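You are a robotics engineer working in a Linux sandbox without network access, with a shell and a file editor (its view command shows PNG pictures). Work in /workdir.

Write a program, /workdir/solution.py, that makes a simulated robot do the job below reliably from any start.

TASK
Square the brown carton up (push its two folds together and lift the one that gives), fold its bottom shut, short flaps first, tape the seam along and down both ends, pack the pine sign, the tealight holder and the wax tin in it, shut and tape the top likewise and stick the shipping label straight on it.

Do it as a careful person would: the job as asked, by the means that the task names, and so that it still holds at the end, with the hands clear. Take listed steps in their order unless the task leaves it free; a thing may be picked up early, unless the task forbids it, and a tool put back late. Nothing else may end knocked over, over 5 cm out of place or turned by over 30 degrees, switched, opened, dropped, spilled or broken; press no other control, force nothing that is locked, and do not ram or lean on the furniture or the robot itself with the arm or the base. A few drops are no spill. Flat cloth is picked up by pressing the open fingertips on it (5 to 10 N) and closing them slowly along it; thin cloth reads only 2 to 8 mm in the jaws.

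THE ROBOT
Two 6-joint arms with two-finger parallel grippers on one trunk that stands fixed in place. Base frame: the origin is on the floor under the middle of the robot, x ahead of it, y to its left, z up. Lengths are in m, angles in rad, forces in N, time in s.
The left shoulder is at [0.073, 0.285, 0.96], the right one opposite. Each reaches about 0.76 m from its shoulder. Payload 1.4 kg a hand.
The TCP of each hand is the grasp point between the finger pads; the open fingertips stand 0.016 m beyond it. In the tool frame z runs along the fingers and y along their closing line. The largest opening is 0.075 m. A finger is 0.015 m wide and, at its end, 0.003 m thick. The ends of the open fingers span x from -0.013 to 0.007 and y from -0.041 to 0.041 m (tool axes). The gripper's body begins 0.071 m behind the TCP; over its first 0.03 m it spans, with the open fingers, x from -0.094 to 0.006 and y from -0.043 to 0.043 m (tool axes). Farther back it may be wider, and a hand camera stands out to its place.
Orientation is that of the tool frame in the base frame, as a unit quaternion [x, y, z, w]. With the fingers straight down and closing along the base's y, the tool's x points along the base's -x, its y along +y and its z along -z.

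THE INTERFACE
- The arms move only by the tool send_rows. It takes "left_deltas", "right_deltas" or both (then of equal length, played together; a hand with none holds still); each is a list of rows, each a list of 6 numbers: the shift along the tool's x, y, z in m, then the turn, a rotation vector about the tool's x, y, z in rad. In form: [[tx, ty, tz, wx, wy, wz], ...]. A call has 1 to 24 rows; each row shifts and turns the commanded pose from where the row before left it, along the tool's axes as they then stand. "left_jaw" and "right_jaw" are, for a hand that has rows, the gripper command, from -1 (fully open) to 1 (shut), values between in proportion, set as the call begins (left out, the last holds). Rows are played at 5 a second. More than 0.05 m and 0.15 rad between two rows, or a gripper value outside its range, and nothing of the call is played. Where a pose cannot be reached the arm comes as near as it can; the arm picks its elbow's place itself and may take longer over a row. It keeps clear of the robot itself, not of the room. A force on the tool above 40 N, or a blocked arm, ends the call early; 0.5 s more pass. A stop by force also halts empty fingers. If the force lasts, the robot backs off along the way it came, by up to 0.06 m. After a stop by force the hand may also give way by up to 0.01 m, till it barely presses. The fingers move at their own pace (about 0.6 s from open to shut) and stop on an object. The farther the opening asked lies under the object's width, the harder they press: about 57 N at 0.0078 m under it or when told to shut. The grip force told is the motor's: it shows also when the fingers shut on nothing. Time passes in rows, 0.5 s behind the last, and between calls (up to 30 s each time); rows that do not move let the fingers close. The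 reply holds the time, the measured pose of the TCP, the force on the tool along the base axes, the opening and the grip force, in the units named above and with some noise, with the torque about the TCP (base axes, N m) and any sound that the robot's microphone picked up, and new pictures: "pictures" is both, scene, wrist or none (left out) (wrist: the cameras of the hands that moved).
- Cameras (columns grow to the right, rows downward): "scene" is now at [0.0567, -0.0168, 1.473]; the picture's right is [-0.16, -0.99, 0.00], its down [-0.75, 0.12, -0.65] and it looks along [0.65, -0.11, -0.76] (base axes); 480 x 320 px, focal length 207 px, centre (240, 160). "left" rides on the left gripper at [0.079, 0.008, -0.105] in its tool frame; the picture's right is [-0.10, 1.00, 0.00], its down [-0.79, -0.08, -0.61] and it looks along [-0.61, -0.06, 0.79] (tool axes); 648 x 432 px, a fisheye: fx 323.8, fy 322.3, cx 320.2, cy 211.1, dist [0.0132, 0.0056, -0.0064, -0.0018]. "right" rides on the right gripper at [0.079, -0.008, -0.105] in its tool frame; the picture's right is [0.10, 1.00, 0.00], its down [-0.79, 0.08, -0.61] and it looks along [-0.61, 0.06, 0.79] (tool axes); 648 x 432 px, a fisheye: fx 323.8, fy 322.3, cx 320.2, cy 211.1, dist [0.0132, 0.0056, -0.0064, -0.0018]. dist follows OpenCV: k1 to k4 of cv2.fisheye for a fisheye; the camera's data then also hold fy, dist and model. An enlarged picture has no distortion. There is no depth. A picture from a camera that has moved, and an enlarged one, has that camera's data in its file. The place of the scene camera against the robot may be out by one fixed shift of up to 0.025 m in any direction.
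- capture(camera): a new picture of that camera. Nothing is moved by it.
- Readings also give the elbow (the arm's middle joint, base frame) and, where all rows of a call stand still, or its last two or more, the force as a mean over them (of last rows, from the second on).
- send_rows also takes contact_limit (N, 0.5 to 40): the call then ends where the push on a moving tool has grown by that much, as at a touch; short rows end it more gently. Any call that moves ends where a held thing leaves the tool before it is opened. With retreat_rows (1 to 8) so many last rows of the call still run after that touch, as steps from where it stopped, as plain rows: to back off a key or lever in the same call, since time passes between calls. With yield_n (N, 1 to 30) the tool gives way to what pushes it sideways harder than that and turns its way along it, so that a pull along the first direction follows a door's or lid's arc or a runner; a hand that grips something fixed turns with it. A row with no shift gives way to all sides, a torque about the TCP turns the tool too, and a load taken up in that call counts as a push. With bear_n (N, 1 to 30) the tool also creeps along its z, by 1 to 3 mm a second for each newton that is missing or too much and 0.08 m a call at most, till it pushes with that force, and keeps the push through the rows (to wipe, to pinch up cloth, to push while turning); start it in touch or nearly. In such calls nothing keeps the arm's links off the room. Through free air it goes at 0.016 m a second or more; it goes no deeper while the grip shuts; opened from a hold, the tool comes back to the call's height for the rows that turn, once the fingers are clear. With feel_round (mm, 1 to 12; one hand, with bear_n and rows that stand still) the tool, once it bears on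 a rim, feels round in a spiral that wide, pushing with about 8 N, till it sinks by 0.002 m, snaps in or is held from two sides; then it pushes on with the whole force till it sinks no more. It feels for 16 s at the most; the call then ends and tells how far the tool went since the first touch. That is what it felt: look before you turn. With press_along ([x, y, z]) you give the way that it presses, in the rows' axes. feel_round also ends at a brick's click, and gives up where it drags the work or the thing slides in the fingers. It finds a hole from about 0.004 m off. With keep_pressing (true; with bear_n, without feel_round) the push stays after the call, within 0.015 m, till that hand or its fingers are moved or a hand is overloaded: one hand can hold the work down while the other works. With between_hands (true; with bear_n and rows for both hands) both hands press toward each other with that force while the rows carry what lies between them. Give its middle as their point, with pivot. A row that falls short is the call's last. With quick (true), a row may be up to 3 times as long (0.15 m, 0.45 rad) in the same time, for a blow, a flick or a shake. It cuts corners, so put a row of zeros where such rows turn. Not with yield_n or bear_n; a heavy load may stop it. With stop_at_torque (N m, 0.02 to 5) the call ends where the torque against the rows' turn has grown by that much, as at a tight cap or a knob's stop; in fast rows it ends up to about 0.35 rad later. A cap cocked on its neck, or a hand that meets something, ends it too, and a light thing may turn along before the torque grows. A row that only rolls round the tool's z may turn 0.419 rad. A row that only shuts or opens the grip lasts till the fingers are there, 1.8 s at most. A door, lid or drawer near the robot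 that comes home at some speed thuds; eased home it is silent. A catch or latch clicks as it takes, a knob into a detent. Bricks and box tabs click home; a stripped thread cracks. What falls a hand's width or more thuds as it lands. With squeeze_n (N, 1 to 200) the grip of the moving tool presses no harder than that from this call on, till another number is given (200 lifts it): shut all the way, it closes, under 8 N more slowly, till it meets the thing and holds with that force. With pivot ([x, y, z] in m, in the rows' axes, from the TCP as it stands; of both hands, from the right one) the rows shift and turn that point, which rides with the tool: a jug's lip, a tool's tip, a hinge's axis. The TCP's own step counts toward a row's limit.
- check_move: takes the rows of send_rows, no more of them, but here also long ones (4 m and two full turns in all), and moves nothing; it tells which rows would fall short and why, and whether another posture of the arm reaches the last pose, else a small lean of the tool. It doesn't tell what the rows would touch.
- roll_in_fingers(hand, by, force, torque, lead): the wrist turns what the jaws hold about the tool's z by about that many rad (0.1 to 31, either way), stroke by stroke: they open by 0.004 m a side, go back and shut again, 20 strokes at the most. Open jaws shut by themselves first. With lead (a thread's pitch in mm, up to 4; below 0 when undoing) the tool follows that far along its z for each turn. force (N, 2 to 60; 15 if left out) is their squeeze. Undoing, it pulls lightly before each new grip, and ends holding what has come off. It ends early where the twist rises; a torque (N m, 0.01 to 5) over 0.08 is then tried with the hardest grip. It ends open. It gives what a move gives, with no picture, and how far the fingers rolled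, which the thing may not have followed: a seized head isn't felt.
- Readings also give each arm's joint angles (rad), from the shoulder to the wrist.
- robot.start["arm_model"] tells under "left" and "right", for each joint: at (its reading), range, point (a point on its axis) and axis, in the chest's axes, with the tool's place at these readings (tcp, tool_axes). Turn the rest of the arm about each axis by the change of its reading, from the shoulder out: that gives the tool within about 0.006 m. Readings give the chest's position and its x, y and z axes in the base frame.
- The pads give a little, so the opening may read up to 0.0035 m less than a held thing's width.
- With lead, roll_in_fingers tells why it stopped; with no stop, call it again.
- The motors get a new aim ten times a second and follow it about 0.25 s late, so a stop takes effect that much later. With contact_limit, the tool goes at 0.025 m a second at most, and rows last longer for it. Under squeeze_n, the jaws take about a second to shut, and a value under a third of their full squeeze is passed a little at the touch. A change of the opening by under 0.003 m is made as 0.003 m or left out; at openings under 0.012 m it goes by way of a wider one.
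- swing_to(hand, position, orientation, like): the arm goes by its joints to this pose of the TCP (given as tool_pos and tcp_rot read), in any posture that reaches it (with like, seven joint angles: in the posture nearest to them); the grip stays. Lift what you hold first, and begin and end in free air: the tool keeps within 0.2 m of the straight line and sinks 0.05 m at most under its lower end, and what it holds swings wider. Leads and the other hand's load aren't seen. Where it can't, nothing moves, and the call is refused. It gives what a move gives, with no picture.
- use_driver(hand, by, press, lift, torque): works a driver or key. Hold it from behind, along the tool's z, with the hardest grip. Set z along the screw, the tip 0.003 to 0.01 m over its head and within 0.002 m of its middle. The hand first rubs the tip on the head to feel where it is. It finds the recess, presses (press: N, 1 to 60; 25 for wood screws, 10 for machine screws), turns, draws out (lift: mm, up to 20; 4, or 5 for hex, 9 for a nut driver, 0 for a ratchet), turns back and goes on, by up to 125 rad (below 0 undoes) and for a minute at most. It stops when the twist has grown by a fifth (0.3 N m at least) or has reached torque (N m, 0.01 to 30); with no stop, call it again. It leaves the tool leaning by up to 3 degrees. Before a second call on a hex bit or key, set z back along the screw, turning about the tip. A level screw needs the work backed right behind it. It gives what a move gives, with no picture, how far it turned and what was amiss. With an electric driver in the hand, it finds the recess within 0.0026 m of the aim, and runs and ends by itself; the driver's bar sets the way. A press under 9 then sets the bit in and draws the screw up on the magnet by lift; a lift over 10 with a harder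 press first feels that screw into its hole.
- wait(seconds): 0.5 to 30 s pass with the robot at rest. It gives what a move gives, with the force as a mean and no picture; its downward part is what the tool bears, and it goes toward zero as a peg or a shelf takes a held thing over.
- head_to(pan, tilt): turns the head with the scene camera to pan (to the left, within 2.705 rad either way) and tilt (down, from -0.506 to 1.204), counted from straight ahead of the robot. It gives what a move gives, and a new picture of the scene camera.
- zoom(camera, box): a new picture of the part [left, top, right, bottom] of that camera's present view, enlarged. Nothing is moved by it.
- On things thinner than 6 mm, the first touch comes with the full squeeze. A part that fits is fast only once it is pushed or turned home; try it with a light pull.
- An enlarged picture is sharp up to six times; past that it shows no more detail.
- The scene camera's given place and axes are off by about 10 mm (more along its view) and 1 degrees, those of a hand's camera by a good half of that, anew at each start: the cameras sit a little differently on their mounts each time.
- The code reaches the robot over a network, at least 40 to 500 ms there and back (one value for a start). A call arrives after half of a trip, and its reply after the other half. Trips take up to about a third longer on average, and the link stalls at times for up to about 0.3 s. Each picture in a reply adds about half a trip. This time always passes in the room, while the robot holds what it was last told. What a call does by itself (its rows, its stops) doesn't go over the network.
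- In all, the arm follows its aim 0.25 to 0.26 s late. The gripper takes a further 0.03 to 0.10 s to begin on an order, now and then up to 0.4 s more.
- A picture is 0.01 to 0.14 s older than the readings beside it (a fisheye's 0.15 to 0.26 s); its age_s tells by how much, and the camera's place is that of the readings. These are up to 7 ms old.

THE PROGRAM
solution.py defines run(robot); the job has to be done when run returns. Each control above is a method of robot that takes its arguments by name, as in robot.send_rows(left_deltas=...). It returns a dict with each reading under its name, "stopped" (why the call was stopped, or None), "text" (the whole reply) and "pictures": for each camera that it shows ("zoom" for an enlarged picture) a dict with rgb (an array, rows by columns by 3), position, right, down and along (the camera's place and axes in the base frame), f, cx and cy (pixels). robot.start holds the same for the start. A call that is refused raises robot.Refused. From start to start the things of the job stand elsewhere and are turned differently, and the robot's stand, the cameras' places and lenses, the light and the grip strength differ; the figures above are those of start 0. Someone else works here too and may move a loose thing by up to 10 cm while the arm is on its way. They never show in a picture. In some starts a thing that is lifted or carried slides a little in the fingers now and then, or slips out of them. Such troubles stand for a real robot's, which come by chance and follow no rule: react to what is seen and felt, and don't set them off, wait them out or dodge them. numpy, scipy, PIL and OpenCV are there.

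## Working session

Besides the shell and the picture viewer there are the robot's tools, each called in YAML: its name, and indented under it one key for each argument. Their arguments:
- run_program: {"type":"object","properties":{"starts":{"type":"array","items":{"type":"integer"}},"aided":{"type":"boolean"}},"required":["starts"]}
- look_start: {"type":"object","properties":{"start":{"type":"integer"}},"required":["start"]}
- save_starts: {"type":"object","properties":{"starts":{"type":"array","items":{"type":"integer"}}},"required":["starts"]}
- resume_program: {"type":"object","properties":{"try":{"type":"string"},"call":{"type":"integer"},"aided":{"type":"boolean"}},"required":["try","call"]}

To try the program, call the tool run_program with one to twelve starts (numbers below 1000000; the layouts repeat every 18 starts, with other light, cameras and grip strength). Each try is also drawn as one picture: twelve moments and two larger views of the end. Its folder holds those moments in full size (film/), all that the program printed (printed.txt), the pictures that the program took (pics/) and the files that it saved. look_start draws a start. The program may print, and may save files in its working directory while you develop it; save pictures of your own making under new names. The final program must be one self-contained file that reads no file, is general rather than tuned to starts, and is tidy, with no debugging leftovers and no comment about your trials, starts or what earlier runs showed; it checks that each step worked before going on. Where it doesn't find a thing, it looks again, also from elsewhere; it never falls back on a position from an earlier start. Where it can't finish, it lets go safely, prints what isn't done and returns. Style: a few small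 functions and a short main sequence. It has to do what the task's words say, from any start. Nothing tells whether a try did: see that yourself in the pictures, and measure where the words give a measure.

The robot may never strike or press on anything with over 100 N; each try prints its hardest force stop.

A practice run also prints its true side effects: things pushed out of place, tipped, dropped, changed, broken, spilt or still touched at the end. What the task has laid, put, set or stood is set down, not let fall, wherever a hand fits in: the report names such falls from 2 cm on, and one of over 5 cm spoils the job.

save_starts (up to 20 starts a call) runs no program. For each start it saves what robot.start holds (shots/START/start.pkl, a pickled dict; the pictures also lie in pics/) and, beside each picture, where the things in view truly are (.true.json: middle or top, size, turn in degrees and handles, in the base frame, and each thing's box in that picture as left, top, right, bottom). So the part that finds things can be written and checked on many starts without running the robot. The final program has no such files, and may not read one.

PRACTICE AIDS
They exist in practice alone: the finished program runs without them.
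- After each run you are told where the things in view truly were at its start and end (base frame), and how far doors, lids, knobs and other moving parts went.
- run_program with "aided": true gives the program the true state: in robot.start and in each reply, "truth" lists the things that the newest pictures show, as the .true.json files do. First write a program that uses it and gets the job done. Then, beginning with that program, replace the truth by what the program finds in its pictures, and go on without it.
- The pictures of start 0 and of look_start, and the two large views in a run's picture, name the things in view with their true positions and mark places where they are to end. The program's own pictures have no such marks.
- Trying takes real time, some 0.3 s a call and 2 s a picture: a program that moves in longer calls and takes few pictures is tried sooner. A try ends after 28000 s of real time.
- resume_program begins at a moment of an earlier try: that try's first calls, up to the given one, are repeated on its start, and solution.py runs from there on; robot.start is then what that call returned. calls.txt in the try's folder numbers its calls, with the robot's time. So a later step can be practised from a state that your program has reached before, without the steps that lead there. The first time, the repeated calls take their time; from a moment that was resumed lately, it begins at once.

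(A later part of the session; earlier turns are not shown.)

```bash
cd /workdir; cat > solution.py <<'E'
import numpy as np
from scipy.spatial.transform import Rotation as R
def run(robot):
    s=robot.start
    Rl=R.from_quat(s['left_tcp_rot']); 
    d=np.array([0.15,0.5,1.0])-np.array(s['left_tool_pos'])
    rows=[list(Rl.inv().apply(d/12))+[0,0,0]]*12
    print(robot.check_move(left_deltas=rows)['text'])
    r=robot.send_rows(left_deltas=rows)
    print(r['text'])
    print({k:v for k,v in r.items() if k not in('text','pictures','truth')})
    r=robot.head_to(pan=0.0,tilt=0.85)
    print(r['text'])
    p=r['pictures']['scene']
    def box(pt,half):
        d=np.array(pt)-p['position']
        u=p['cx']+p['f']*d@p['right']/(d@p['along']); v=p['cy']+p['f']*d@p['down']/(d@p['along'])
        return [int(u-half*1.5),int(v-half),int(u+half*1.5),int(v+half)]
    th={t['name']:t for t in r['truth']}
    c=th['carton leaflet']['centre'] if 'carton leaflet' in th else [0.7,-0.05,0.87]
    r=robot.zoom(camera='scene',box=box(c,50)); print(r['text'])
    for (dx,dy) in [(-0.1,0.06),(0.1,0.06),(-0.1,-0.06),(0.1,-0.06)]:
        robot.zoom(camera='scene',box=box(np.array(c)+[0,-dx,dy],27))
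    robot.zoom(camera='scene',box=box([0.434, 0.267, 0.784],50))
    robot.zoom(camera='scene',box=box([0.505, 0.407, 0.83],27))
    robot.zoom(camera='scene',box=box([0.43, 0.0, 0.749],60))
    robot.zoom(camera='scene',box=box([0.53, -0.41, 0.769],40))
E
```

```text
(no output)
```

run_program:
  starts: [1]
  aided: true

```text
start 1: the program ran to its end; ended at 5 s after 12 calls; force stops 0; side effects: none; picture: runs/003_start1/film.png
truly, at the start (base frame, m): pine sign middle [0.591, -0.479, 0.764], turned -143.0 degrees; brown carton inside top [0.385, 0.045, 0.818], turned -90.0 degrees; tealight holder middle [0.481, -0.409, 0.775], turned -149.0 degrees; wax tin middle [0.562, -0.354, 0.769], turned -145.0 degrees; shipping label middle [0.505, 0.407, 0.83], turned -90.0 degrees; brown carton left bottom flap middle [0.345, 0.075, 0.748], turned to 0.0 degrees (shut 90.0, open 0.0); brown carton front bottom flap middle [0.341, 0.045, 0.742], turned to 0.0 degrees (shut 90.0, open 0.0); brown carton left wall middle [0.43, 0.075, 0.748], turned to 2.0 degrees (shut 90.0, open 0.0); red tape gun middle [0.434, 0.267, 0.784], turned 0.0 degrees; brown carton left top flap middle [0.515, 0.075, 0.748], turned to 0.0 degrees (shut 90.0, open 0.0); brown carton back bottom flap middle [0.341, -0.105, 0.751], turned to 0.0 degrees (shut 90.0, open 0.0); brown carton front top flap middle [0.519, 0.045, 0.742], turned to 0.0 degrees (shut 90.0, open 0.0); brown carton back wall middle [0.43, -0.105, 0.751], turned to 178.0 degrees (shut 90.0, open 0.0); brown carton right bottom flap middle [0.345, -0.135, 0.744], turned to -0.0 degrees (shut 90.0, open 0.0); black work board middle [0.44, 0.335, 0.747], turned -90.0 degrees; brown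 carton right wall middle [0.43, -0.135, 0.744], turned to 2.0 degrees (shut 90.0, open 0.0)
truly, at the end (base frame, m): pine sign middle [0.591, -0.479, 0.764], turned -143.0 degrees; brown carton inside top [0.385, 0.045, 0.818], turned -90.0 degrees; tealight holder middle [0.481, -0.409, 0.775], turned -149.0 degrees; wax tin middle [0.562, -0.354, 0.769], turned -145.0 degrees; shipping label middle [0.505, 0.407, 0.83], turned -90.0 degrees; red work board middle [0.551, -0.422, 0.747], turned -145.0 degrees; black work board middle [0.44, 0.335, 0.747], turned -90.0 degrees; red tape gun middle [0.434, 0.267, 0.784], turned 0.0 degrees; brown carton right bottom flap middle [0.345, -0.135, 0.744], turned to -0.0 degrees (shut 90.0, open 0.0); label feeder middle [0.531, 0.407, 0.792], turned -90.0 degrees
truly, parts that move: brown carton left bottom flap turns from 90 (shut) to 0 (open) degrees: 0 at the start, 0 to 0 on the way, 0 at the end; brown carton front bottom flap turns from 90 (shut) to 0 (open) degrees: 0 at the start, 0 to 0 on the way, 0 at the end; brown carton left wall turns from 90 (shut) to 0 (open) degrees: 2 at the start, 2 to 2 on the way, 2 at the end; brown carton left top flap turns from 90 (shut) to 0 (open) degrees: 0 at the start, 0 to 0 on the way, 0 at the end; brown carton back bottom flap turns from 90 (shut) to 0 (open) degrees: 0 at the start, 0 to 0 on the way, 0 at the end; brown carton front top flap turns from 90 (shut) to 0 (open) degrees: 0 at the start, 0 to 0 on the way, 0 at the end; brown carton back wall turns from 90 (shut) to 0 (open) degrees: 178 at the start, 178 to 178 on the way, 178 at the end; brown carton right bottom flap turns from 90 (shut) to 0 (open) degrees: -0 at the start, -0 to -0 on the way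, -0 at the end
every row is in reach
time: 3.0
left_tool_pos: [0.1453, 0.4993, 0.9972]
left_tcp_rot: [-0.011, 1.0, -0.001, -0.005]
left_force: [-2.7, -4.4, -4.3]
left_ft_torque: [0.05, 0.04, 0.06]
left_finger_gap: 0.075
left_grasp_force: 0.2
left_joint angles: [-0.991, -0.12, 0.0, 1.871, 1.398, 1.578, -0.97]
left_elbow: [0.0539, 0.29, 1.222]
right_tool_pos: [0.2378, -0.4878, 0.9662]
right_tcp_rot: [0.005, 1.0, 0.003, -0.004]
right_force: [-0.4, 0.5, 0.3]
right_ft_torque: [0.01, 0.0, 0.0]
right_finger_gap: 0.075
right_grasp_force: 0.1
right_joint angles: [-0.703, 0.082, 0.0, 1.798, 1.272, 1.571, -0.693]
right_elbow: [0.092, -0.3271, 1.223]
left joints allow a turn about the tool's z of: [1.047, -3.316]
chest position: [0.0, -0.0, 0.96]
chest axes: [[1.0, 0.0, 0.0], [0.0, 1.0, 0.0], [0.0, 0.0, 1.0]]
head pan, tilt: [-0.007, 1.0]
{'stopped': None, 'time': 3.0, 'left_tool_pos': [0.1453, 0.4993, 0.9972], 'left_tcp_rot': [-0.011, 1.0, -0.001, -0.005], 'left_force': [-2.7, -4.4, -4.3], 'left_ft_torque': [0.05, 0.04, 0.06], 'left_finger_gap': 0.075, 'left_grasp_force': 0.2, 'left_joint angles': [-0.991, -0.12, 0.0, 1.871, 1.398, 1.578, -0.97], 'left_elbow': [0.0539, 0.29, 1.222], 'right_tool_pos': [0.2378, -0.4878, 0.9662], 'right_tcp_rot': [0.005, 1.0, 0.003, -0.004], 'right_force': [-0.4, 0.5, 0.3], 'right_ft_torque': [0.01, 0.0, 0.0], 'right_finger_gap': 0.075, 'right_grasp_force': 0.1, 'right_joint angles': [-0.703, 0.082, 0.0, 1.798, 1.272, 1.571, -0.693], 'right_elbow': [0.092, -0.3271, 1.223], "left joints allow a turn about the tool's z of": [1.047, -3.316], 'chest position': [0.0, -0.0, 0.96], 'chest axes': [[1.0, 0.0, 0.0], [0.0, 1.0, 0.0], [0.0, 0.0, 1.0]], 'head pan, tilt': [-0.007, 1.0]}
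time: 4.2
left_tool_pos: [0.1452, 0.5007, 0.9973]
left_tcp_rot: [0.003, 1.0, -0.001, -0.005]
left_force: [-3.2, -4.6, -4.4]
left_ft_torque: [0.15, 0.09, 0.08]
left_finger_gap: 0.075
left_grasp_force: 0.1
left_joint angles: [-0.993, -0.12, 0.0, 1.871, 1.398, 1.578, -0.998]
left_elbow: [0.0539, 0.29, 1.222]
right_tool_pos: [0.2378, -0.4878, 0.9662]
right_tcp_rot: [0.005, 1.0, 0.003, -0.004]
right_force: [0.2, 0.3, -0.5]
right_ft_torque: [-0.02, -0.04, -0.01]
right_finger_gap: 0.075
right_grasp_force: 0.1
right_joint angles: [-0.703, 0.082, 0.0, 1.798, 1.272, 1.571, -0.693]
right_elbow: [0.092, -0.3271, 1.223]
chest position: [0.0, -0.0, 0.96]
chest axes: [[1.0, 0.0, 0.0], [0.0, 1.0, 0.0], [0.0, 0.0, 1.0]]
head pan, tilt: [0.0, 0.85]
3.20 times; it has an f, cx and cy of its own
```

```bash
cd /workdir; ls -R runs/003_start1; cat runs/003_start1/calls.txt; python3 -c "
from PIL import Image
import glob
fs=sorted(glob.glob('runs/003_start1/pics/*zoom*.png'))
ims=[Image.open(f) for f in fs]
print([i.size for i in ims])
w,h=ims[0].size
W=Image.new('RGB',(w*2,h*2))
for i,im in enumerate(ims[1:5]): W.paste(im,((1-i%2)*w if 0 else (i%2)*w,(i//2)*h))
W.resize((w*4,h*4),Image.LANCZOS).save('pics/a.png')
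W=Image.new('RGB',(w*2,h*2))
for i,im in enumerate(ims[5:9]): W.paste(im,((i%2)*w,(i//2)*h))
W.resize((w*3,h*3),Image.LANCZOS).save('pics/b.png')
"
```

```text
runs/003_start1:
calls.txt
film
film.png
pics
printed.txt
solution.py

runs/003_start1/film:
00_0s.png
01_0s.png
02_0s.png
03_4s.png
04_4s.png
05_4s.png
06_4s.png
07_4s.png
08_4s.png
09_5s.png
10_5s.png
11_5s.png

runs/003_start1/pics:
000_left.json
000_left.png
000_right.json
000_right.png
000_scene.json
000_scene.png
003_scene.json
003_scene.png
004_zoom.json
004_zoom.png
005_zoom.json
005_zoom.png
006_zoom.json
006_zoom.png
007_zoom.json
007_zoom.png
008_zoom.json
008_zoom.png
009_zoom.json
009_zoom.png
010_zoom.json
010_zoom.png
011_zoom.json
011_zoom.png
012_zoom.json
012_zoom.png
1 0.1 s check_move
2 3.0 s send_rows
3 4.2 s head_to
4 4.2 s zoom
5 4.3 s zoom
6 4.4 s zoom
7 4.5 s zoom
8 4.5 s zoom
9 4.6 s zoom
10 4.7 s zoom
11 4.8 s zoom
12 4.8 s zoom
[(480, 320), (480, 320), (480, 320), (480, 320), (480, 320), (480, 320), (480, 320), (480, 320), (480, 320)]
```

View /workdir/pics/a.png

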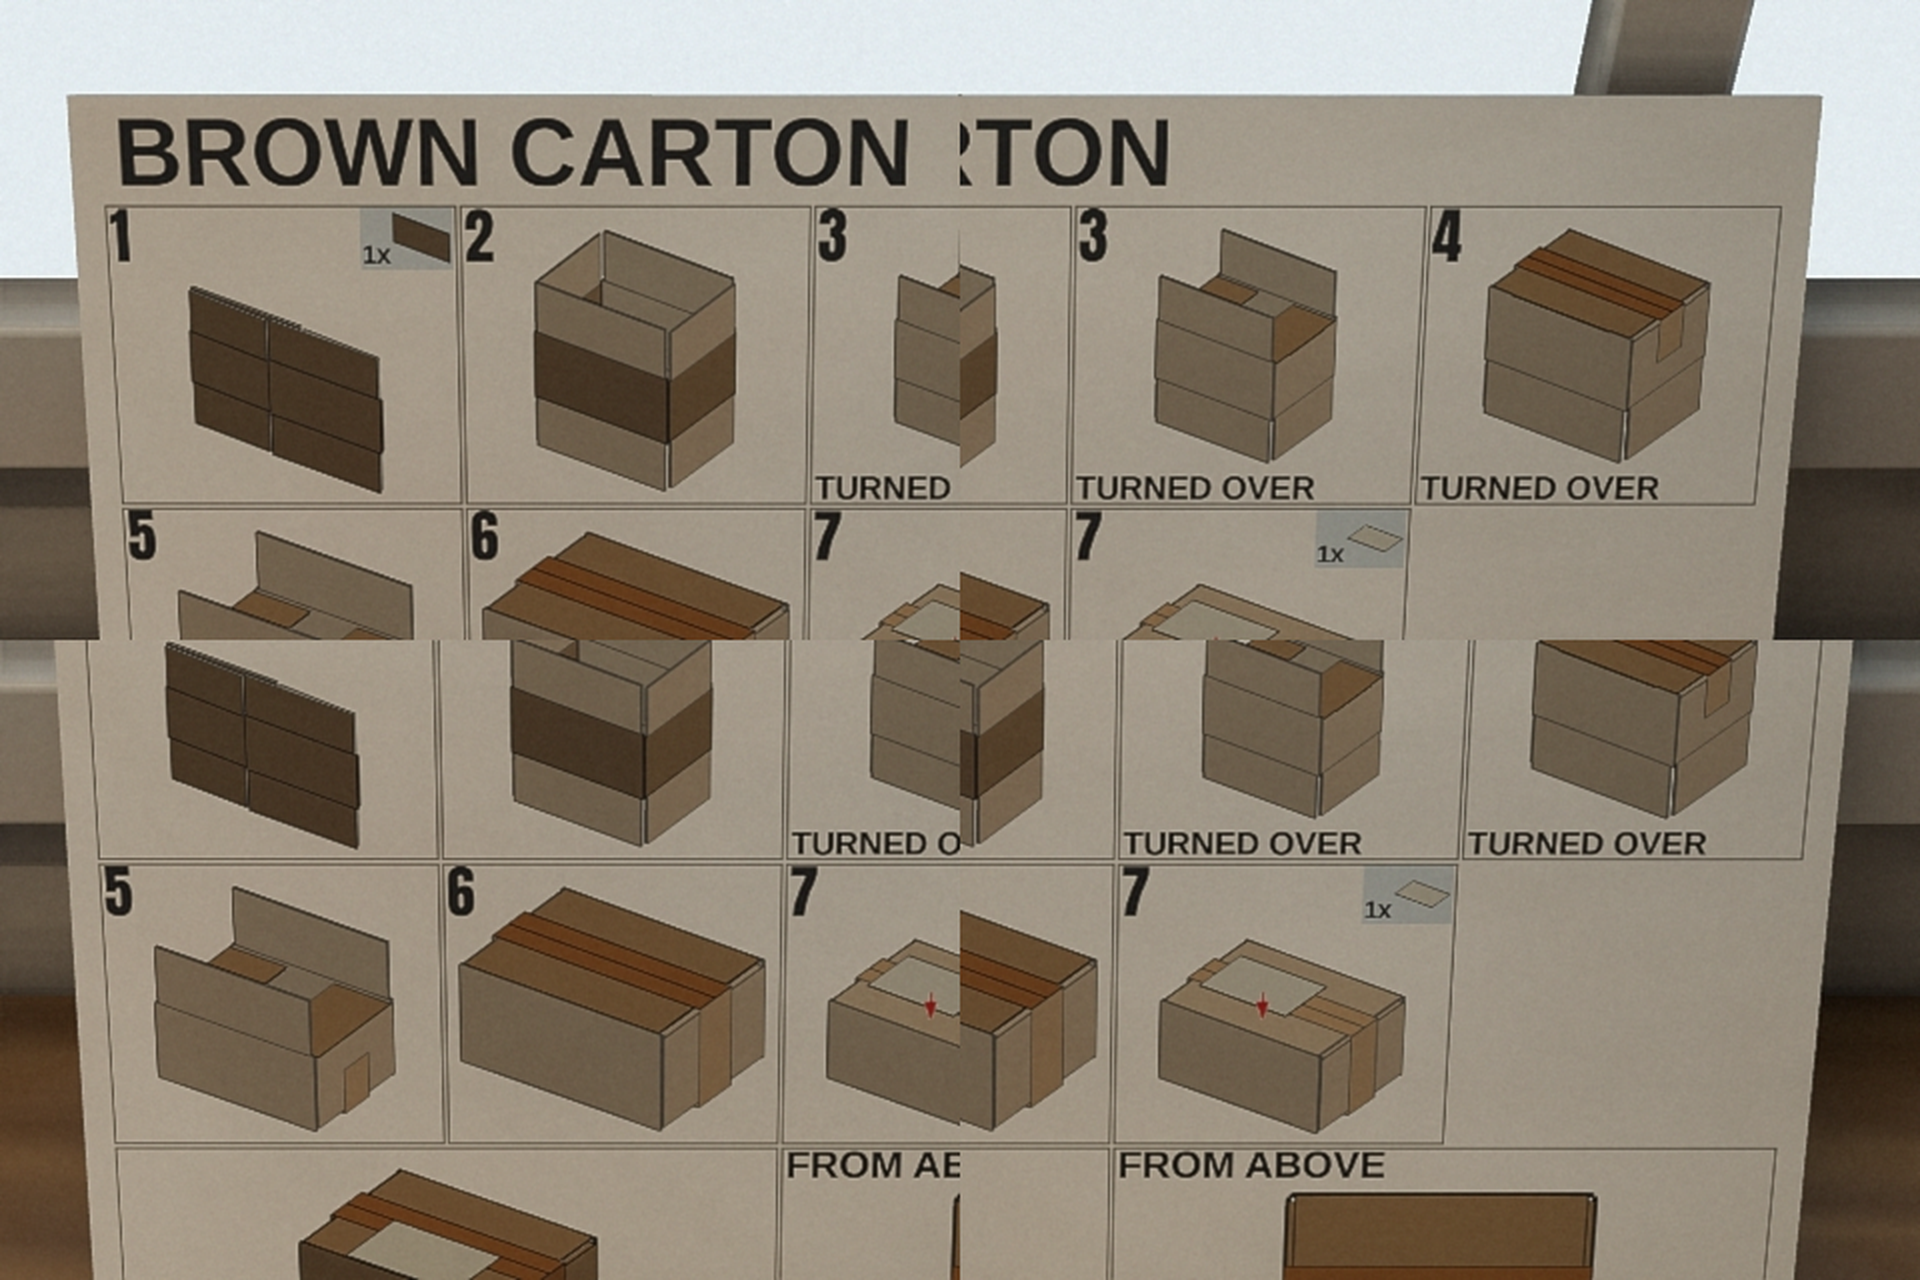

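View /workdir/pics/b.png

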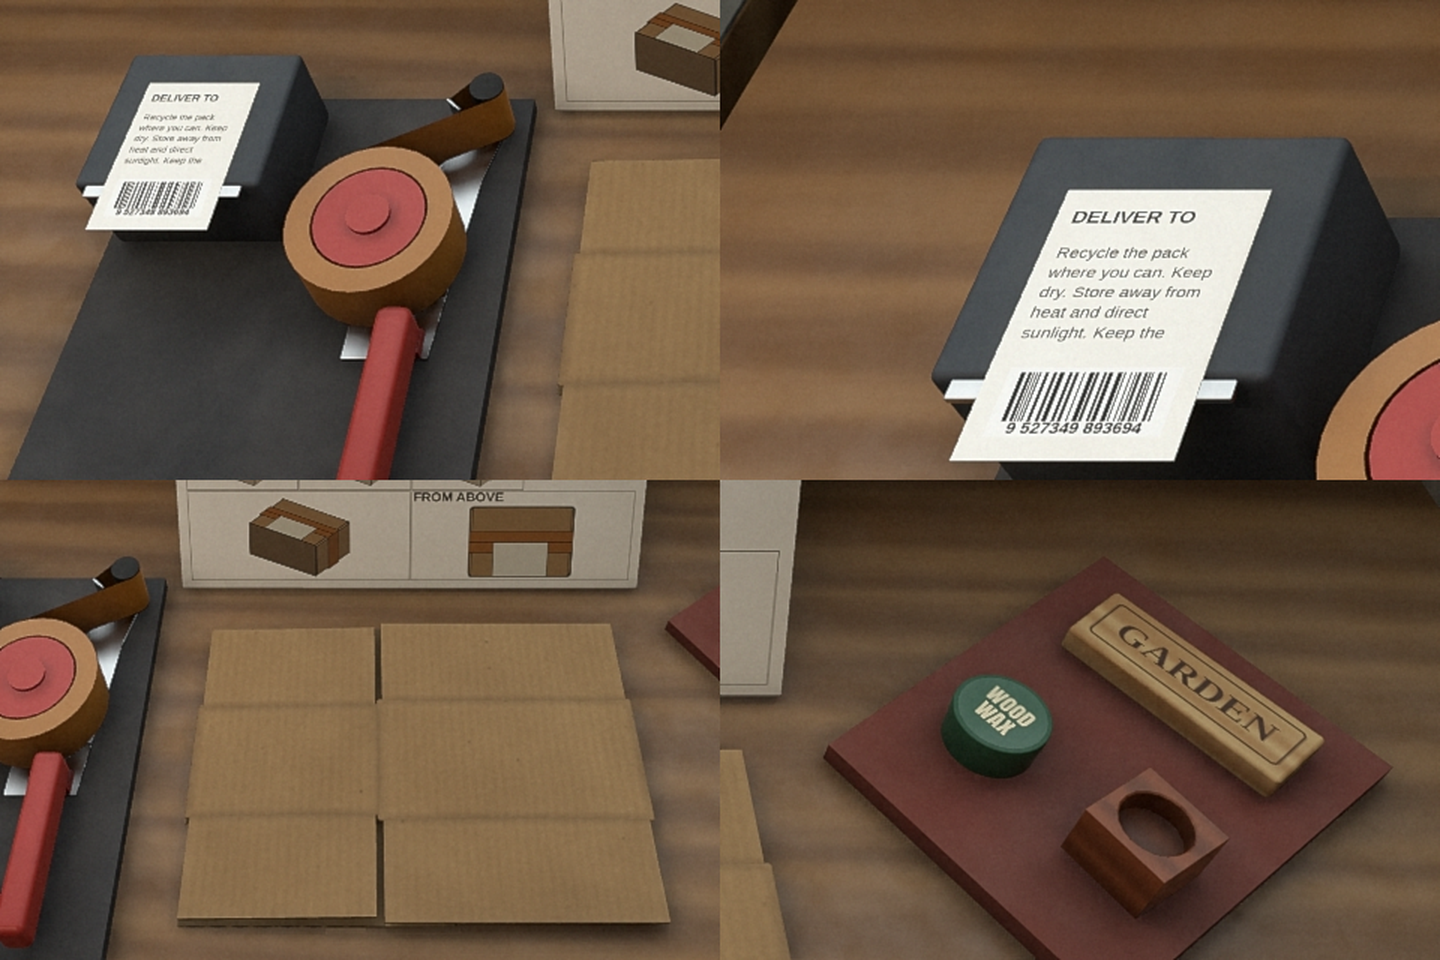

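View /workdir/runs/003_start1/film.png

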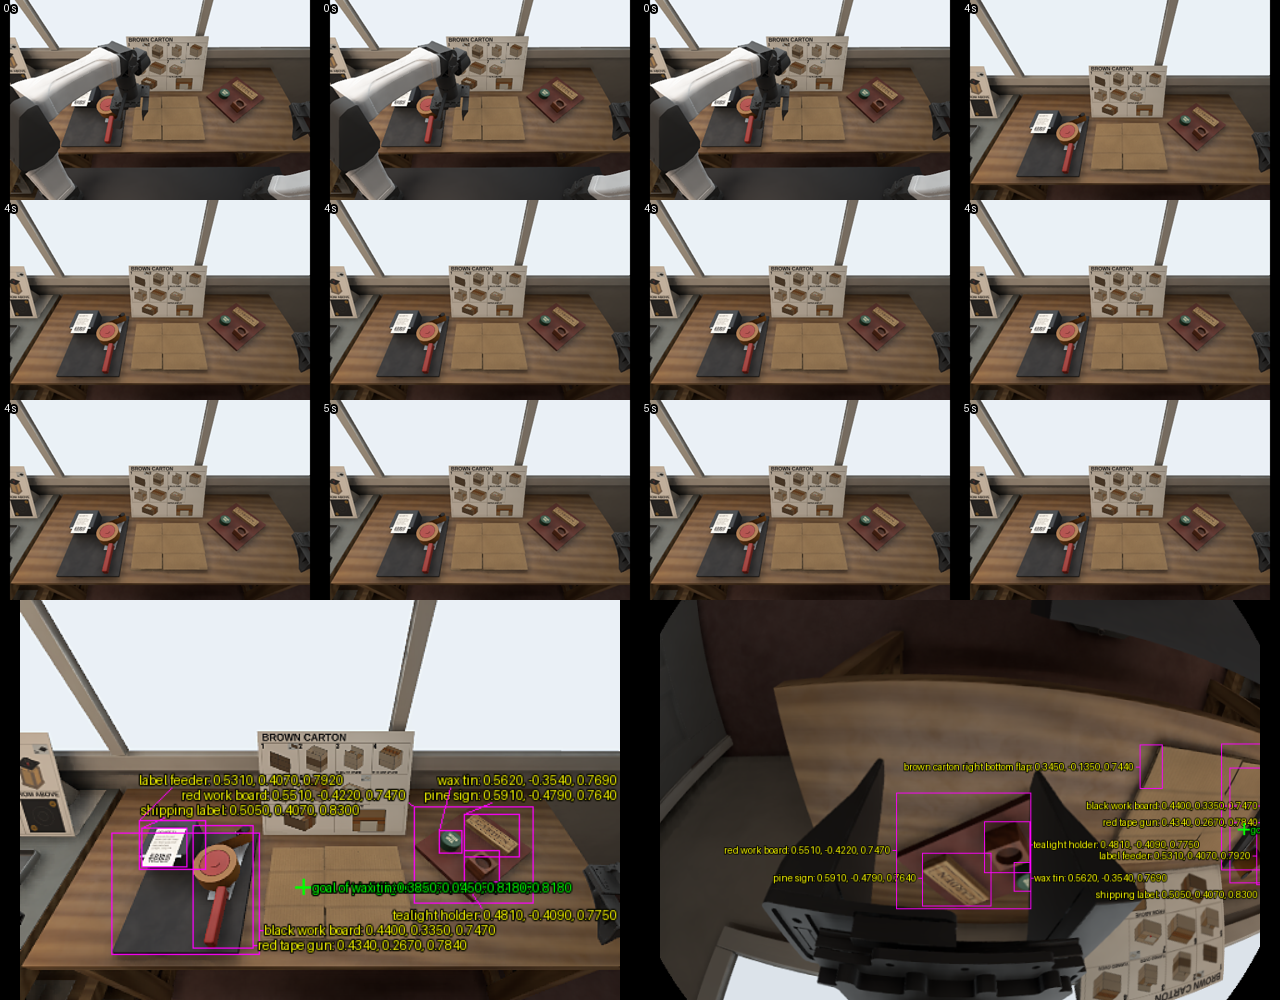

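```bash
cd /workdir; python3 -c "
from PIL import Image
print(Image.open('runs/003_start1/film/03_4s.png').size, Image.open('runs/003_start1/film.png').size)"
```

```text
(640, 400) (1280, 1000)
```

```bash
mkdir -p /workdir/dev; cd /workdir; cat > dev/kin.py <<'E'
import numpy as np, pickle
from scipy.spatial.transform import Rotation as R
class Arm:
    def __init__(s,m,chest=(0,0,0.96)):
        k=[0,1,3,4,5,6]
        s.at=np.array(m['at'])[k]; s.rng=np.array(m['range'])[k]
        s.pt=np.array(m['point'])[k]+chest; s.ax=np.array(m['axis'])[k]; s.ax/=np.linalg.norm(s.ax,axis=1)[:,None]
        s.tcp=np.array(m['tcp'])+chest; s.R0=R.from_matrix(np.array(m['tool_axes']).T).as_matrix()
    def fk(s,q,full=False):
        Rm=np.eye(3); t=np.zeros(3); P=[];A=[]
        for i in range(6):
            P.append(Rm@s.pt[i]+t); A.append(Rm@s.ax[i])
            a=s.ax[i]; th=q[i]-s.at[i]
            K=np.array([[0,-a[2],a[1]],[a[2],0,-a[0]],[-a[1],a[0],0]])
            Ri=np.eye(3)+np.sin(th)*K+(1-np.cos(th))*K@K
            t=Rm@(s.pt[i]-Ri@s.pt[i])+t; Rm=Rm@Ri
        p=Rm@s.tcp+t
        if full: return p,Rm@s.R0,np.array(P),np.array(A)
        return p,Rm@s.R0
    def jac(s,q):
        p,Rm,P,A=s.fk(q,True)
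        return np.vstack([np.cross(A,p-P).T,A.T]),p,Rm
    def ik(s,p,Rm,q0,it=60):
        q=np.array(q0,float)
        for _ in range(it):
            J,pp,RR=s.jac(q)
            e=np.r_[p-pp,0.2*R.from_matrix(Rm@RR.T).as_rotvec()]
            if np.linalg.norm(e)<2e-4: break
            J[3:]*=0.2
            dq=J.T@np.linalg.solve(J@J.T+1e-4*np.eye(6),e)
            dq*=min(1,0.4/np.abs(dq).max())
            q=np.clip(q+dq,s.rng[:,0],s.rng[:,1])
        return q,np.linalg.norm(e)
def load(i=0):
    s=pickle.load(open(f'/workdir/shots/{i}/start.pkl','rb'))
    return {h:Arm(s['arm_model'][h]) for h in('left','right')}
if __name__=='__main__':
    np.set_printoptions(precision=4,suppress=True)
    for i in (0,5):
      A=load(i)
      for h in A:
        p,Rm,P,Ax=A[h].fk([0,0,np.pi/2,0,np.pi/2,0],True)
        print(h,p);print(Rm);print(np.c_[P,Ax])
    print(A['left'].fk([-0.991, -0.12, 1.871, 1.398, 1.578, -0.97]))
E
python3 dev/kin.py
```

```text
left [0.5652 0.2999 1.2401]
[[ 0.0001 -0.      1.    ]
 [ 0.0001  1.      0.    ]
 [-1.      0.0001  0.0001]]
[[ 0.06    0.3     0.9191  0.      0.     -1.    ]
 [ 0.08    0.3     0.96   -0.      1.      0.    ]
 [ 0.08    0.3     1.2239 -0.      1.     -0.    ]
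 [ 0.325   0.3     1.284  -0.      1.     -0.    ]
 [ 0.399   0.3     1.3236 -0.0001 -0.      1.    ]
 [ 0.4343  0.3     1.284  -1.      0.     -0.0001]]
right [ 0.5653 -0.2999  1.24  ]
[[-0.0002 -0.0002  1.    ]
 [ 0.0001  1.      0.0002]
 [-1.      0.0001 -0.0002]]
[[ 0.06   -0.3     0.9191  0.      0.      1.    ]
 [ 0.08   -0.2999  0.96   -0.0001  1.      0.    ]
 [ 0.08   -0.2999  1.224  -0.0001  1.      0.    ]
 [ 0.325  -0.3     1.2839 -0.0001  1.      0.    ]
 [ 0.3991 -0.3     1.3235 -0.0002  0.0001 -1.    ]
 [ 0.4343 -0.3     1.2839  1.      0.0002 -0.0002]]
left [0.5652 0.3    1.24  ]
[[-0.0001  0.0001  1.    ]
 [ 0.      1.     -0.0001]
 [-1.      0.     -0.0001]]
[[ 0.06    0.3     0.9191  0.      0.     -1.    ]
 [ 0.08    0.3     0.96    0.0001  1.      0.    ]
 [ 0.08    0.3     1.224   0.0001  1.     -0.    ]
 [ 0.325   0.3     1.284   0.0001  1.     -0.    ]
 [ 0.399   0.3     1.3236  0.0001  0.      1.    ]
 [ 0.4343  0.3     1.284  -1.      0.0001  0.0001]]
right [ 0.5654 -0.3001  1.2399]
[[-0.      0.      1.    ]
 [-0.0001  1.     -0.    ]
 [-1.     -0.0001 -0.    ]]
[[ 0.06   -0.3     0.9191  0.      0.      1.    ]
 [ 0.08   -0.3     0.96    0.      1.      0.    ]
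 [ 0.08   -0.2999  1.224   0.      1.      0.    ]
 [ 0.325  -0.3     1.284   0.      1.     -0.    ]
 [ 0.3991 -0.3     1.3235 -0.      0.     -1.    ]
 [ 0.4344 -0.3     1.284   1.     -0.     -0.    ]]
(array([0.1456, 0.4991, 0.9974]), array([[-0.9997, -0.0209, -0.0101],
       [-0.0209,  0.9998, -0.0024],
       [ 0.0102, -0.0021, -0.9999]]))
```

```bash
cd /workdir; cat > dev/lib0.py <<'E'
import numpy as np
from scipy.spatial.transform import Rotation as Rot
np.set_printoptions(precision=4,suppress=True,linewidth=160)
SIDE={'left':1.0,'right':-1.0}
def unit(v):
    v=np.asarray(v,float); return v/np.linalg.norm(v)
def frame(z,x):
    z=unit(z); x=np.asarray(x,float); x=unit(x-z*(x@z))
    return np.column_stack([x,np.cross(z,x),z])
def rot(axis,deg): return Rot.from_rotvec(unit(axis)*np.radians(deg)).as_matrix()
def joints(hand,p,R):
    """(yaw, shoulder, elbow, pitch, wrist yaw, roll), margin"""
    w=p-0.1662*R[:,2]-0.044*R[:,0]-np.array([0.06,0.3*SIDE[hand],0.96])
    yaw=np.arctan2(w[1],w[0]); Rz=rot([0,0,1],np.degrees(yaw)); Rl=Rz.T@R
    z=Rl[:,2]; side=np.arcsin(np.clip(z[1],-1,1)); pitch=np.arctan2(-z[2],z[0])
    r=np.hypot(w[0],w[1])-0.02-0.074*np.cos(pitch); h=w[2]+0.074*np.sin(pitch)
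    a,b=0.264,np.hypot(0.245,0.06); d=np.hypot(r,h)
    c=(a*a+d*d-b*b)/(2*a*d); up=np.arctan2(h,r)+np.arccos(np.clip(c,-1,1))
    fore=np.arctan2(h-a*np.sin(up),r-a*np.cos(up))-np.arctan2(0.06,0.245)
    q2=np.pi/2-up; q3=-fore-q2+np.pi/2; q4=pitch+fore
    x0=np.array([-np.sin(pitch),0,-np.cos(pitch)]); y0=np.cross(z,x0)
    roll=np.arctan2(Rl[:,0]@y0,Rl[:,0]@x0)
    q=np.array([yaw,q2,q3,q4,side,roll])
    m=min((a+b-d)*10,2.5-abs(yaw),q2+1.536,2.059-q2,q3-0.035,3.054-q3,1.536-abs(q4),1.536-abs(side),2.059-abs(roll))
    return q,m
E
python3 - <<'E'
import sys; sys.path.insert(0,'/workdir/dev')
from lib0 import *; import kin
A=kin.load(0)
for h in A:
  for q in ([-0.991, -0.12, 1.871, 1.398, 1.578, -0.97],[0.4,0.7,1.0,0.5,2.0,0.6]):
    p,R=A[h].fk(q); print(h,q,joints(h,p,R))
E
```

```text
left [-0.991, -0.12, 1.871, 1.398, 1.578, -0.97] (array([ 0.9908, -0.1201,  1.8714,  1.3976,  0.0072,  0.9698]), np.float64(0.13835200254826052))
left [0.4, 0.7, 1.0, 0.5, 2.0, 0.6] (array([-0.4   ,  0.7003,  0.9993,  0.5003,  0.4292, -0.5999]), np.float64(0.3672262889523592))
right [-0.991, -0.12, 1.871, 1.398, 1.578, -0.97] (array([-0.9907, -0.12  ,  1.8714,  1.3977, -0.0071, -0.9698]), np.float64(0.1382596366918012))
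right [0.4, 0.7, 1.0, 0.5, 2.0, 0.6] (array([ 0.4001,  0.7006,  0.999 ,  0.5006, -0.4291,  0.6   ]), np.float64(0.36691106049855204))
```

```bash
cd /workdir; cat > dev/lib1.py <<'E'
DOWN=frame([0,0,-1],[-1,0,0])
class Rig:
    def __init__(s,robot):
        s.r=robot; s.last=robot.start; s.cmd={h:s.pose(h) for h in SIDE}
    def pose(s,h):
        return np.array(s.last[h+'_tool_pos']),Rot.from_quat(s.last[h+'_tcp_rot']).as_matrix()
    def rows(s,h,way,n):
        out=[]; p,R=s.cmd[h]
        for (p1,R1),k in zip(way,n):
            w=Rot.from_matrix(R.T@R1).as_rotvec(); p0,R0=p,R
            for i in range(1,k+1):
                pn=p0+(p1-p0)*i/k; Rn=R0@Rot.from_rotvec(w*i/k).as_matrix()
                out.append(([*(R.T@(pn-p)),*(w/k)],(pn,Rn))); p,R=pn,Rn
        return out
    def go(s,left=None,right=None,step=0.03,turn=0.12,jaw=None,rest=0,**kw):
        ways={h:(w if isinstance(w,list) else [w]) for h,w in(('left',left),('right',right)) if w is not None}
        n=[]
        for i in range(len(next(iter(ways.values())))):
            k=1
            for h,w in ways.items():
                a=w[i-1] if i else s.cmd[h]
                k=max(k,np.linalg.norm(np.array(w[i][0])-a[0])/step,Rot.from_matrix(a[1].T@w[i][1]).magnitude()/turn)
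            n.append(int(np.ceil(k-1e-6)))
        rows={h:s.rows(h,[(np.array(p,float),R) for p,R in w],n) for h,w in ways.items()}
        for h in rows: rows[h]+=[([0]*6,rows[h][-1][1])]*rest
        N=sum(n)+rest
        for i in range(0,N,24):
            a={h+'_deltas':[[float(v) for v in r[0]] for r in rows[h][i:i+24]] for h in rows}
            if jaw is not None: a.update({h+'_jaw':(jaw[h] if isinstance(jaw,dict) else jaw) for h in rows if not isinstance(jaw,dict) or h in jaw})
            s.last=s.r.send_rows(**a,**kw)
            for h in rows: s.cmd[h]=rows[h][i:i+24][-1][1]
            if s.last['stopped']:
                print('STOP',s.last['stopped'])
                for h in rows: s.cmd[h]=s.pose(h)
                break
        return s.last
    def show(s,h,tag=''):
        p,R=s.pose(h); c,C=s.cmd[h]
        print(tag,h,'t',s.last['time'],'pos',p,'err',np.round((p-c)*1000,1),np.round(np.degrees(Rot.from_matrix(R@C.T).as_rotvec()),1),'F',s.last[h+'_force'],'gap',s.last[h+'_finger_gap'])
def project(pic,P):
    d=np.asarray(P,float)-pic['position']; x,y,z=d@pic['right'],d@pic['down'],d@pic['along']
    if pic.get('model')=='fisheye':
        r=np.hypot(x,y); t=np.arctan2(r,z); k=pic['dist']
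        g=t*(1+k[0]*t**2+k[1]*t**4+k[2]*t**6+k[3]*t**8)/np.maximum(r,1e-9)
        return np.stack([pic['cx']+pic['f']*g*x,pic['cy']+pic['fy']*g*y],-1)
    return np.stack([pic['cx']+pic['f']*x/z,pic['cy']+pic.get('fy',pic['f'])*y/z],-1)
def zoom(robot,cam,pic,pt,half):
    u,v=project(pic,pt); H,W=pic['rgb'].shape[:2]
    u=np.clip(u,half*1.5,W-half*1.5); v=np.clip(v,half,H-half)
    return robot.zoom(camera=cam,box=[int(u-half*1.5),int(v-half),int(u+half*1.5),int(v+half)])
E
cat > dev/e1.py <<'E'
def run(robot):
    g=Rig(robot)
    p=np.array([0.3,0.3,0.95])
    g.go(left=(p,DOWN)); g.show('left')
    for i in range(3):
        g.go(left=(p,DOWN)); g.show('left','still')
    for d in ([0.05,0,0],[0,0.05,0],[0,0,-0.05],[0.004,0,0],[0,0,0.004]):
        for k in range(2):
            g.go(left=(p+d,DOWN)); g.show('left','out')
            g.go(left=(p,DOWN)); g.show('left','back')
    tgt=np.array([0.53,0.25,0.78])
    def lookat(cam,tgt,up):
        a=unit(np.array(tgt)-cam)
        C=frame(a,up); T=frame([-0.61,-0.06,0.79],[0.79,0.08,0.61]); R=C@T.T
        return np.array(cam)-R@[0.079,0.008,-0.105],R
    for cam,up in (([0.45,0.27,1.03],[-1,0,0]),([0.50,0.24,1.0],[-1,0,0]),([0.46,0.10,0.98],[-1,-1,0]),([0.46,0.40,1.0],[-1,1,0])):
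        P=lookat(np.array(cam),tgt,up); print(P[0],joints('left',*P))
        if joints('left',*P)[1]<0: continue
        r=g.go(left=P,pictures='wrist',rest=2); g.show('left')
        zoom(robot,'left',r['pictures']['left'],[0.55,0.24,0.78],60)
        zoom(robot,'left',r['pictures']['left'],[0.47,0.26,0.78],130)
E
cat dev/lib0.py dev/lib1.py dev/e1.py > solution.py
python3 - <<'E'
exec(open('/workdir/dev/lib0.py').read())
tgt=np.array([0.53,0.25,0.78])
def lookat(cam,tgt,up):
        a=unit(np.array(tgt)-cam)
        C=frame(a,up); T=frame([-0.61,-0.06,0.79],[0.79,0.08,0.61]); R=C@T.T
        return np.array(cam)-R@[0.079,0.008,-0.105],R
for cam,up in (([0.45,0.27,1.03],[-1,0,0]),([0.50,0.24,1.0],[-1,0,0]),([0.46,0.10,0.98],[-1,-1,0]),([0.46,0.40,1.0],[-1,1,0]),([0.40,0.25,1.02],[-1,0,0]),([0.53,0.25,1.0],[1,0,0])):
        P=lookat(np.array(cam),tgt,up); print(P[0],P[1][:,2],joints('left',*P))
E
```

```text
[0.4884 0.2597 0.9045] [-0.3439 -0.0763 -0.9359] (array([-0.0463,  1.2889,  0.2402,  1.961 , -0.0923, -0.116 ]), np.float64(-0.4250266944037362))
[0.5162 0.2457 0.8695] [-0.5008  0.0379 -0.8648] (array([-0.0954,  1.4122,  0.2402,  2.0152, -0.0099, -0.2051]), np.float64(-0.8840956751097007))
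[0.4945 0.1752 0.8776] [-0.2037  0.1792 -0.9625] (array([-0.2383,  1.2843,  0.2402,  1.8617,  0.1264, -1.1415]), np.float64(-0.32573266699899905))
[0.4922 0.3289 0.894 ] [-0.2187 -0.1348 -0.9664] (array([ 0.0457,  1.2551,  0.2402,  1.8747, -0.125 ,  0.7531]), np.float64(-0.3386908271360327))
[0.4613 0.2498 0.9035] [-0.1627 -0.0014 -0.9867] (array([-0.0964,  0.9462,  0.7895,  1.5685, -0.0171, -0.195 ]), np.float64(-0.03247558920730742))
[0.5316 0.2502 0.8684] [ 0.613   0.0014 -0.7901] (array([-0.1609,  0.3611,  2.2187, -0.0916,  0.0997,  2.9142]), np.float64(-0.8552178704140161))
```

```bash
cd /workdir; python3 - <<'E'
s=open('dev/e1.py').read()
i=s.index("    tgt=np")
s=s[:i]+'''    for P in (([0.49,0.25,0.90],DOWN),([0.54,0.24,0.88],rot([0,1,0],-10)@DOWN),([0.52,0.17,0.87],rot([0,0,1],70)@rot([0,1,0],-20)@DOWN),([0.50,0.27,0.92],DOWN),([0.53,0.33,0.89],rot([0,0,1],-80)@DOWN),([0.36,0.25,0.88],DOWN)):
        P=(np.array(P[0]),P[1]); print(P[0],joints('left',*P))
        if joints('left',*P)[1]<0: continue
        r=g.go(left=P,pictures='wrist',rest=2); g.show('left')
        zoom(robot,'left',r['pictures']['left'],[0.565,0.24,0.78],60)
        zoom(robot,'left',r['pictures']['left'],[0.47,0.26,0.78],130)
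'''
open('dev/e1.py','w').write(s)
exec(open('/workdir/dev/lib0.py').read())
DOWN=frame([0,0,-1],[-1,0,0])
for P in (([0.49,0.25,0.90],DOWN),([0.54,0.24,0.88],rot([0,1,0],-10)@DOWN),([0.52,0.17,0.87],rot([0,0,1],70)@rot([0,1,0],-20)@DOWN),([0.50,0.27,0.92],DOWN),([0.53,0.33,0.89],rot([0,0,1],-80)@DOWN),([0.36,0.25,0.88],DOWN)):
    print(joints('left',np.array(P[0]),P[1]))
E
cat dev/lib0.py dev/lib1.py dev/e1.py > solution.py
```

```text
(array([-0.1051,  0.8876,  0.8696,  1.3844,  0.    , -0.1051]), np.float64(0.1516243238740813))
(array([-0.1208,  0.9403,  0.8367,  1.1913,  0.0209, -0.1189]), np.float64(0.22778318415460408))
(array([-0.3078,  0.8836,  0.976 ,  1.267 ,  0.3488, -1.5269]), np.float64(0.2690126707338216))
(array([-0.0619,  0.9712,  0.6354,  1.5351,  0.    , -0.0619]), np.float64(0.0009186419870244045))
(array([-0.0279,  0.8929,  0.8997,  1.349 ,  0.    ,  1.3684]), np.float64(0.1870090784320586))
(array([-0.1443,  0.3522,  1.8134,  0.976 ,  0.    , -0.1443]), np.float64(0.5600269170072868))
```

run_program:
  starts: [1]

```text
start 1: the program ran to its end; ended at 40 s after 42 calls; force stops 0; side effects: none; picture: runs/004_start1/film.png
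truly, at the start (base frame, m): pine sign middle [0.591, -0.479, 0.764], turned -143.0 degrees; brown carton inside top [0.385, 0.045, 0.818], turned -90.0 degrees; tealight holder middle [0.481, -0.409, 0.775], turned -149.0 degrees; wax tin middle [0.562, -0.354, 0.769], turned -145.0 degrees; shipping label middle [0.505, 0.407, 0.83], turned -90.0 degrees; brown carton left bottom flap middle [0.345, 0.075, 0.748], turned to 0.0 degrees (shut 90.0, open 0.0); brown carton front bottom flap middle [0.341, 0.045, 0.742], turned to 0.0 degrees (shut 90.0, open 0.0); brown carton left wall middle [0.43, 0.075, 0.748], turned to 2.0 degrees (shut 90.0, open 0.0); red tape gun middle [0.434, 0.267, 0.784], turned 0.0 degrees; brown carton left top flap middle [0.515, 0.075, 0.748], turned to 0.0 degrees (shut 90.0, open 0.0); brown carton back bottom flap middle [0.341, -0.105, 0.751], turned to 0.0 degrees (shut 90.0, open 0.0); brown carton front top flap middle [0.519, 0.045, 0.742], turned to 0.0 degrees (shut 90.0, open 0.0); brown carton back wall middle [0.43, -0.105, 0.751], turned to 178.0 degrees (shut 90.0, open 0.0); brown carton right bottom flap middle [0.345, -0.135, 0.744], turned to -0.0 degrees (shut 90.0, open 0.0); black work board middle [0.44, 0.335, 0.747], turned -90.0 degrees; brown carton right wall middle [0.43, -0.135, 0.744], turned to 2.0 degrees (shut 90.0, open 0.0)
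truly, at the end (base frame, m): brown carton middle [0.43, 0.045, 0.742], turned -90.0 degrees; pine sign middle [0.591, -0.479, 0.764], turned -143.0 degrees; brown carton inside top [0.385, 0.045, 0.818], turned -90.0 degrees; tealight holder middle [0.481, -0.409, 0.775], turned -149.0 degrees; wax tin middle [0.562, -0.354, 0.769], turned -145.0 degrees; shipping label middle [0.505, 0.407, 0.83], turned -90.0 degrees; red tape gun middle [0.434, 0.267, 0.784], turned 0.0 degrees; black work board middle [0.44, 0.335, 0.747], turned -90.0 degrees; brown carton left bottom flap middle [0.345, 0.075, 0.748], turned to 0.0 degrees (shut 90.0, open 0.0); brown carton left wall middle [0.43, 0.075, 0.748], turned to 2.0 degrees (shut 90.0, open 0.0); label feeder middle [0.531, 0.407, 0.792], turned -90.0 degrees; brown carton front bottom flap middle [0.341, 0.045, 0.742], turned to 0.0 degrees (shut 90.0, open 0.0); brown carton left top flap middle [0.515, 0.075, 0.748], turned to 0.0 degrees (shut 90.0, open 0.0); brown carton front top flap middle [0.519, 0.045, 0.742], turned to 0.0 degrees (shut 90.0, open 0.0); brown carton back bottom flap middle [0.341, -0.105, 0.751], turned to 0.0 degrees (shut 90.0, open 0.0); red work board middle [0.551, -0.422, 0.747], turned -145.0 degrees
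truly, parts that move: brown carton left bottom flap turns from 90 (shut) to 0 (open) degrees: 0 at the start, 0 to 0 on the way, 0 at the end; brown carton front bottom flap turns from 90 (shut) to 0 (open) degrees: 0 at the start, 0 to 0 on the way, 0 at the end; brown carton left wall turns from 90 (shut) to 0 (open) degrees: 2 at the start, 2 to 2 on the way, 2 at the end; brown carton left top flap turns from 90 (shut) to 0 (open) degrees: 0 at the start, 0 to 0 on the way, 0 at the end; brown carton back bottom flap turns from 90 (shut) to 0 (open) degrees: 0 at the start, 0 to 0 on the way, 0 at the end; brown carton front top flap turns from 90 (shut) to 0 (open) degrees: 0 at the start, 0 to 0 on the way, 0 at the end; brown carton back wall turns from 90 (shut) to 0 (open) degrees: 178 at the start, 178 to 178 on the way, 178 at the end; brown carton right bottom flap turns from 90 (shut) to 0 (open) degrees: -0 at the start, -0 to -0 on the way, -0 at the end
1.  -10.7] [-0.2 -0.1 -0.2] F [0.7, 0.8, -4.0] gap 0.075
out left t 14.8 pos [0.2959 0.2996 0.908 ] err [-4.1 -0.4  8. ] [-0.2  0.3 -0.2] F [0.1, 0.3, 3.2] gap 0.075
back left t 15.8 pos [0.3031 0.2999 0.9388] err [  3.1  -0.1 -11.2] [-0.2 -0.  -0.2] F [0.8, 0.4, -3.1] gap 0.075
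out left t 16.5 pos [0.3009 0.2997 0.9418] err [-3.1 -0.3 -8.2] [-0.2  0.7 -0.2] F [-2.2, 0.6, -4.1] gap 0.075
back left t 17.3 pos [0.3009 0.3    0.9421] err [ 0.9  0.  -7.9] [-0.2  0.7 -0.1] F [2.8, 0.5, -3.1] gap 0.075
out left t 18.0 pos [0.301  0.3001 0.9419] err [-3.   0.1 -8.1] [-0.2  0.7 -0.1] F [-2.0, 0.6, -4.4] gap 0.075
back left t 18.8 pos [0.301  0.2998 0.9422] err [ 1.  -0.2 -7.8] [-0.2  0.6 -0.2] F [2.4, 0.9, -2.2] gap 0.075
out left t 19.6 pos [0.2982 0.2999 0.943 ] err [ -1.8  -0.1 -11. ] [-0.2  1.3 -0.1] F [0.4, 1.0, -4.5] gap 0.075
back left t 20.3 pos [0.2978 0.2999 0.9431] err [-2.2 -0.1 -6.9] [-0.2  1.3 -0.1] F [2.8, 0.5, -2.1] gap 0.075
out left t 21.1 pos [0.2972 0.2998 0.9435] err [ -2.8  -0.2 -10.5] [-0.2  1.5 -0.2] F [0.4, 0.8, -4.8] gap 0.075
back left t 21.8 pos [0.2975 0.2997 0.9434] err [-2.5 -0.3 -6.6] [-0.2  1.4 -0.2] F [1.7, 1.2, -1.9] gap 0.075
[0.49 0.25 0.9 ] (array([-0.1051,  0.8876,  0.8696,  1.3844,  0.    , -0.1051]), np.float64(0.1516243238740813))
 left t 24.2 pos [0.4915 0.2531 0.9046] err [1.5 3.1 4.6] [-0.5 -1.3 -0.3] F [-12.8, 2.8, -4.5] gap 0.075
[0.54 0.24 0.88] (array([-0.1208,  0.9403,  0.8367,  1.1913,  0.0209, -0.1189]), np.float64(0.22778318415460408))
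 left t 25.7 pos [0.5338 0.2421 0.8864] err [-6.2  2.1  6.4] [-1.   0.9 -0.4] F [-13.5, 2.0, -2.6] gap 0.075
[0.52 0.17 0.87] (array([-0.3078,  0.8836,  0.976 ,  1.267 ,  0.3488, -1.5269]), np.float64(0.2690126707338216))
 left t 29.1 pos [0.5166 0.1692 0.8635] err [-3.4 -0.8 -6.5] [-0.8  1.1 -0.7] F [-8.7, 3.5, -3.1] gap 0.075
[0.5  0.27 0.92] (array([-0.0619,  0.9712,  0.6354,  1.5351,  0.    , -0.0619]), np.float64(0.0009186419870244045))
 left t 32.4 pos [0.5064 0.2692 0.9254] err [ 6.4 -0.8  5.4] [ 0.8 -2.9  0.6] F [-14.1, 0.8, -4.4] gap 0.075
[0.53 0.33 0.89] (array([-0.0279,  0.8929,  0.8997,  1.349 ,  0.    ,  1.3684]), np.float64(0.1870090784320586))
 left t 36.0 pos [0.5256 0.331  0.8766] err [ -4.4   1.  -13.4] [1.1 2.5 0.6] F [16.3, -0.9, 1.8] gap 0.075
[0.36 0.25 0.88] (array([-0.1443,  0.3522,  1.8134,  0.976 ,  0.    , -0.1443]), np.float64(0.5600269170072868))
 left t 39.5 pos [0.3592 0.2562 0.876 ] err [-0.8  6.2 -4. ] [ 1.1  1.8 -0.5] F [8.3, 0.3, 0.4] gap 0.075
```

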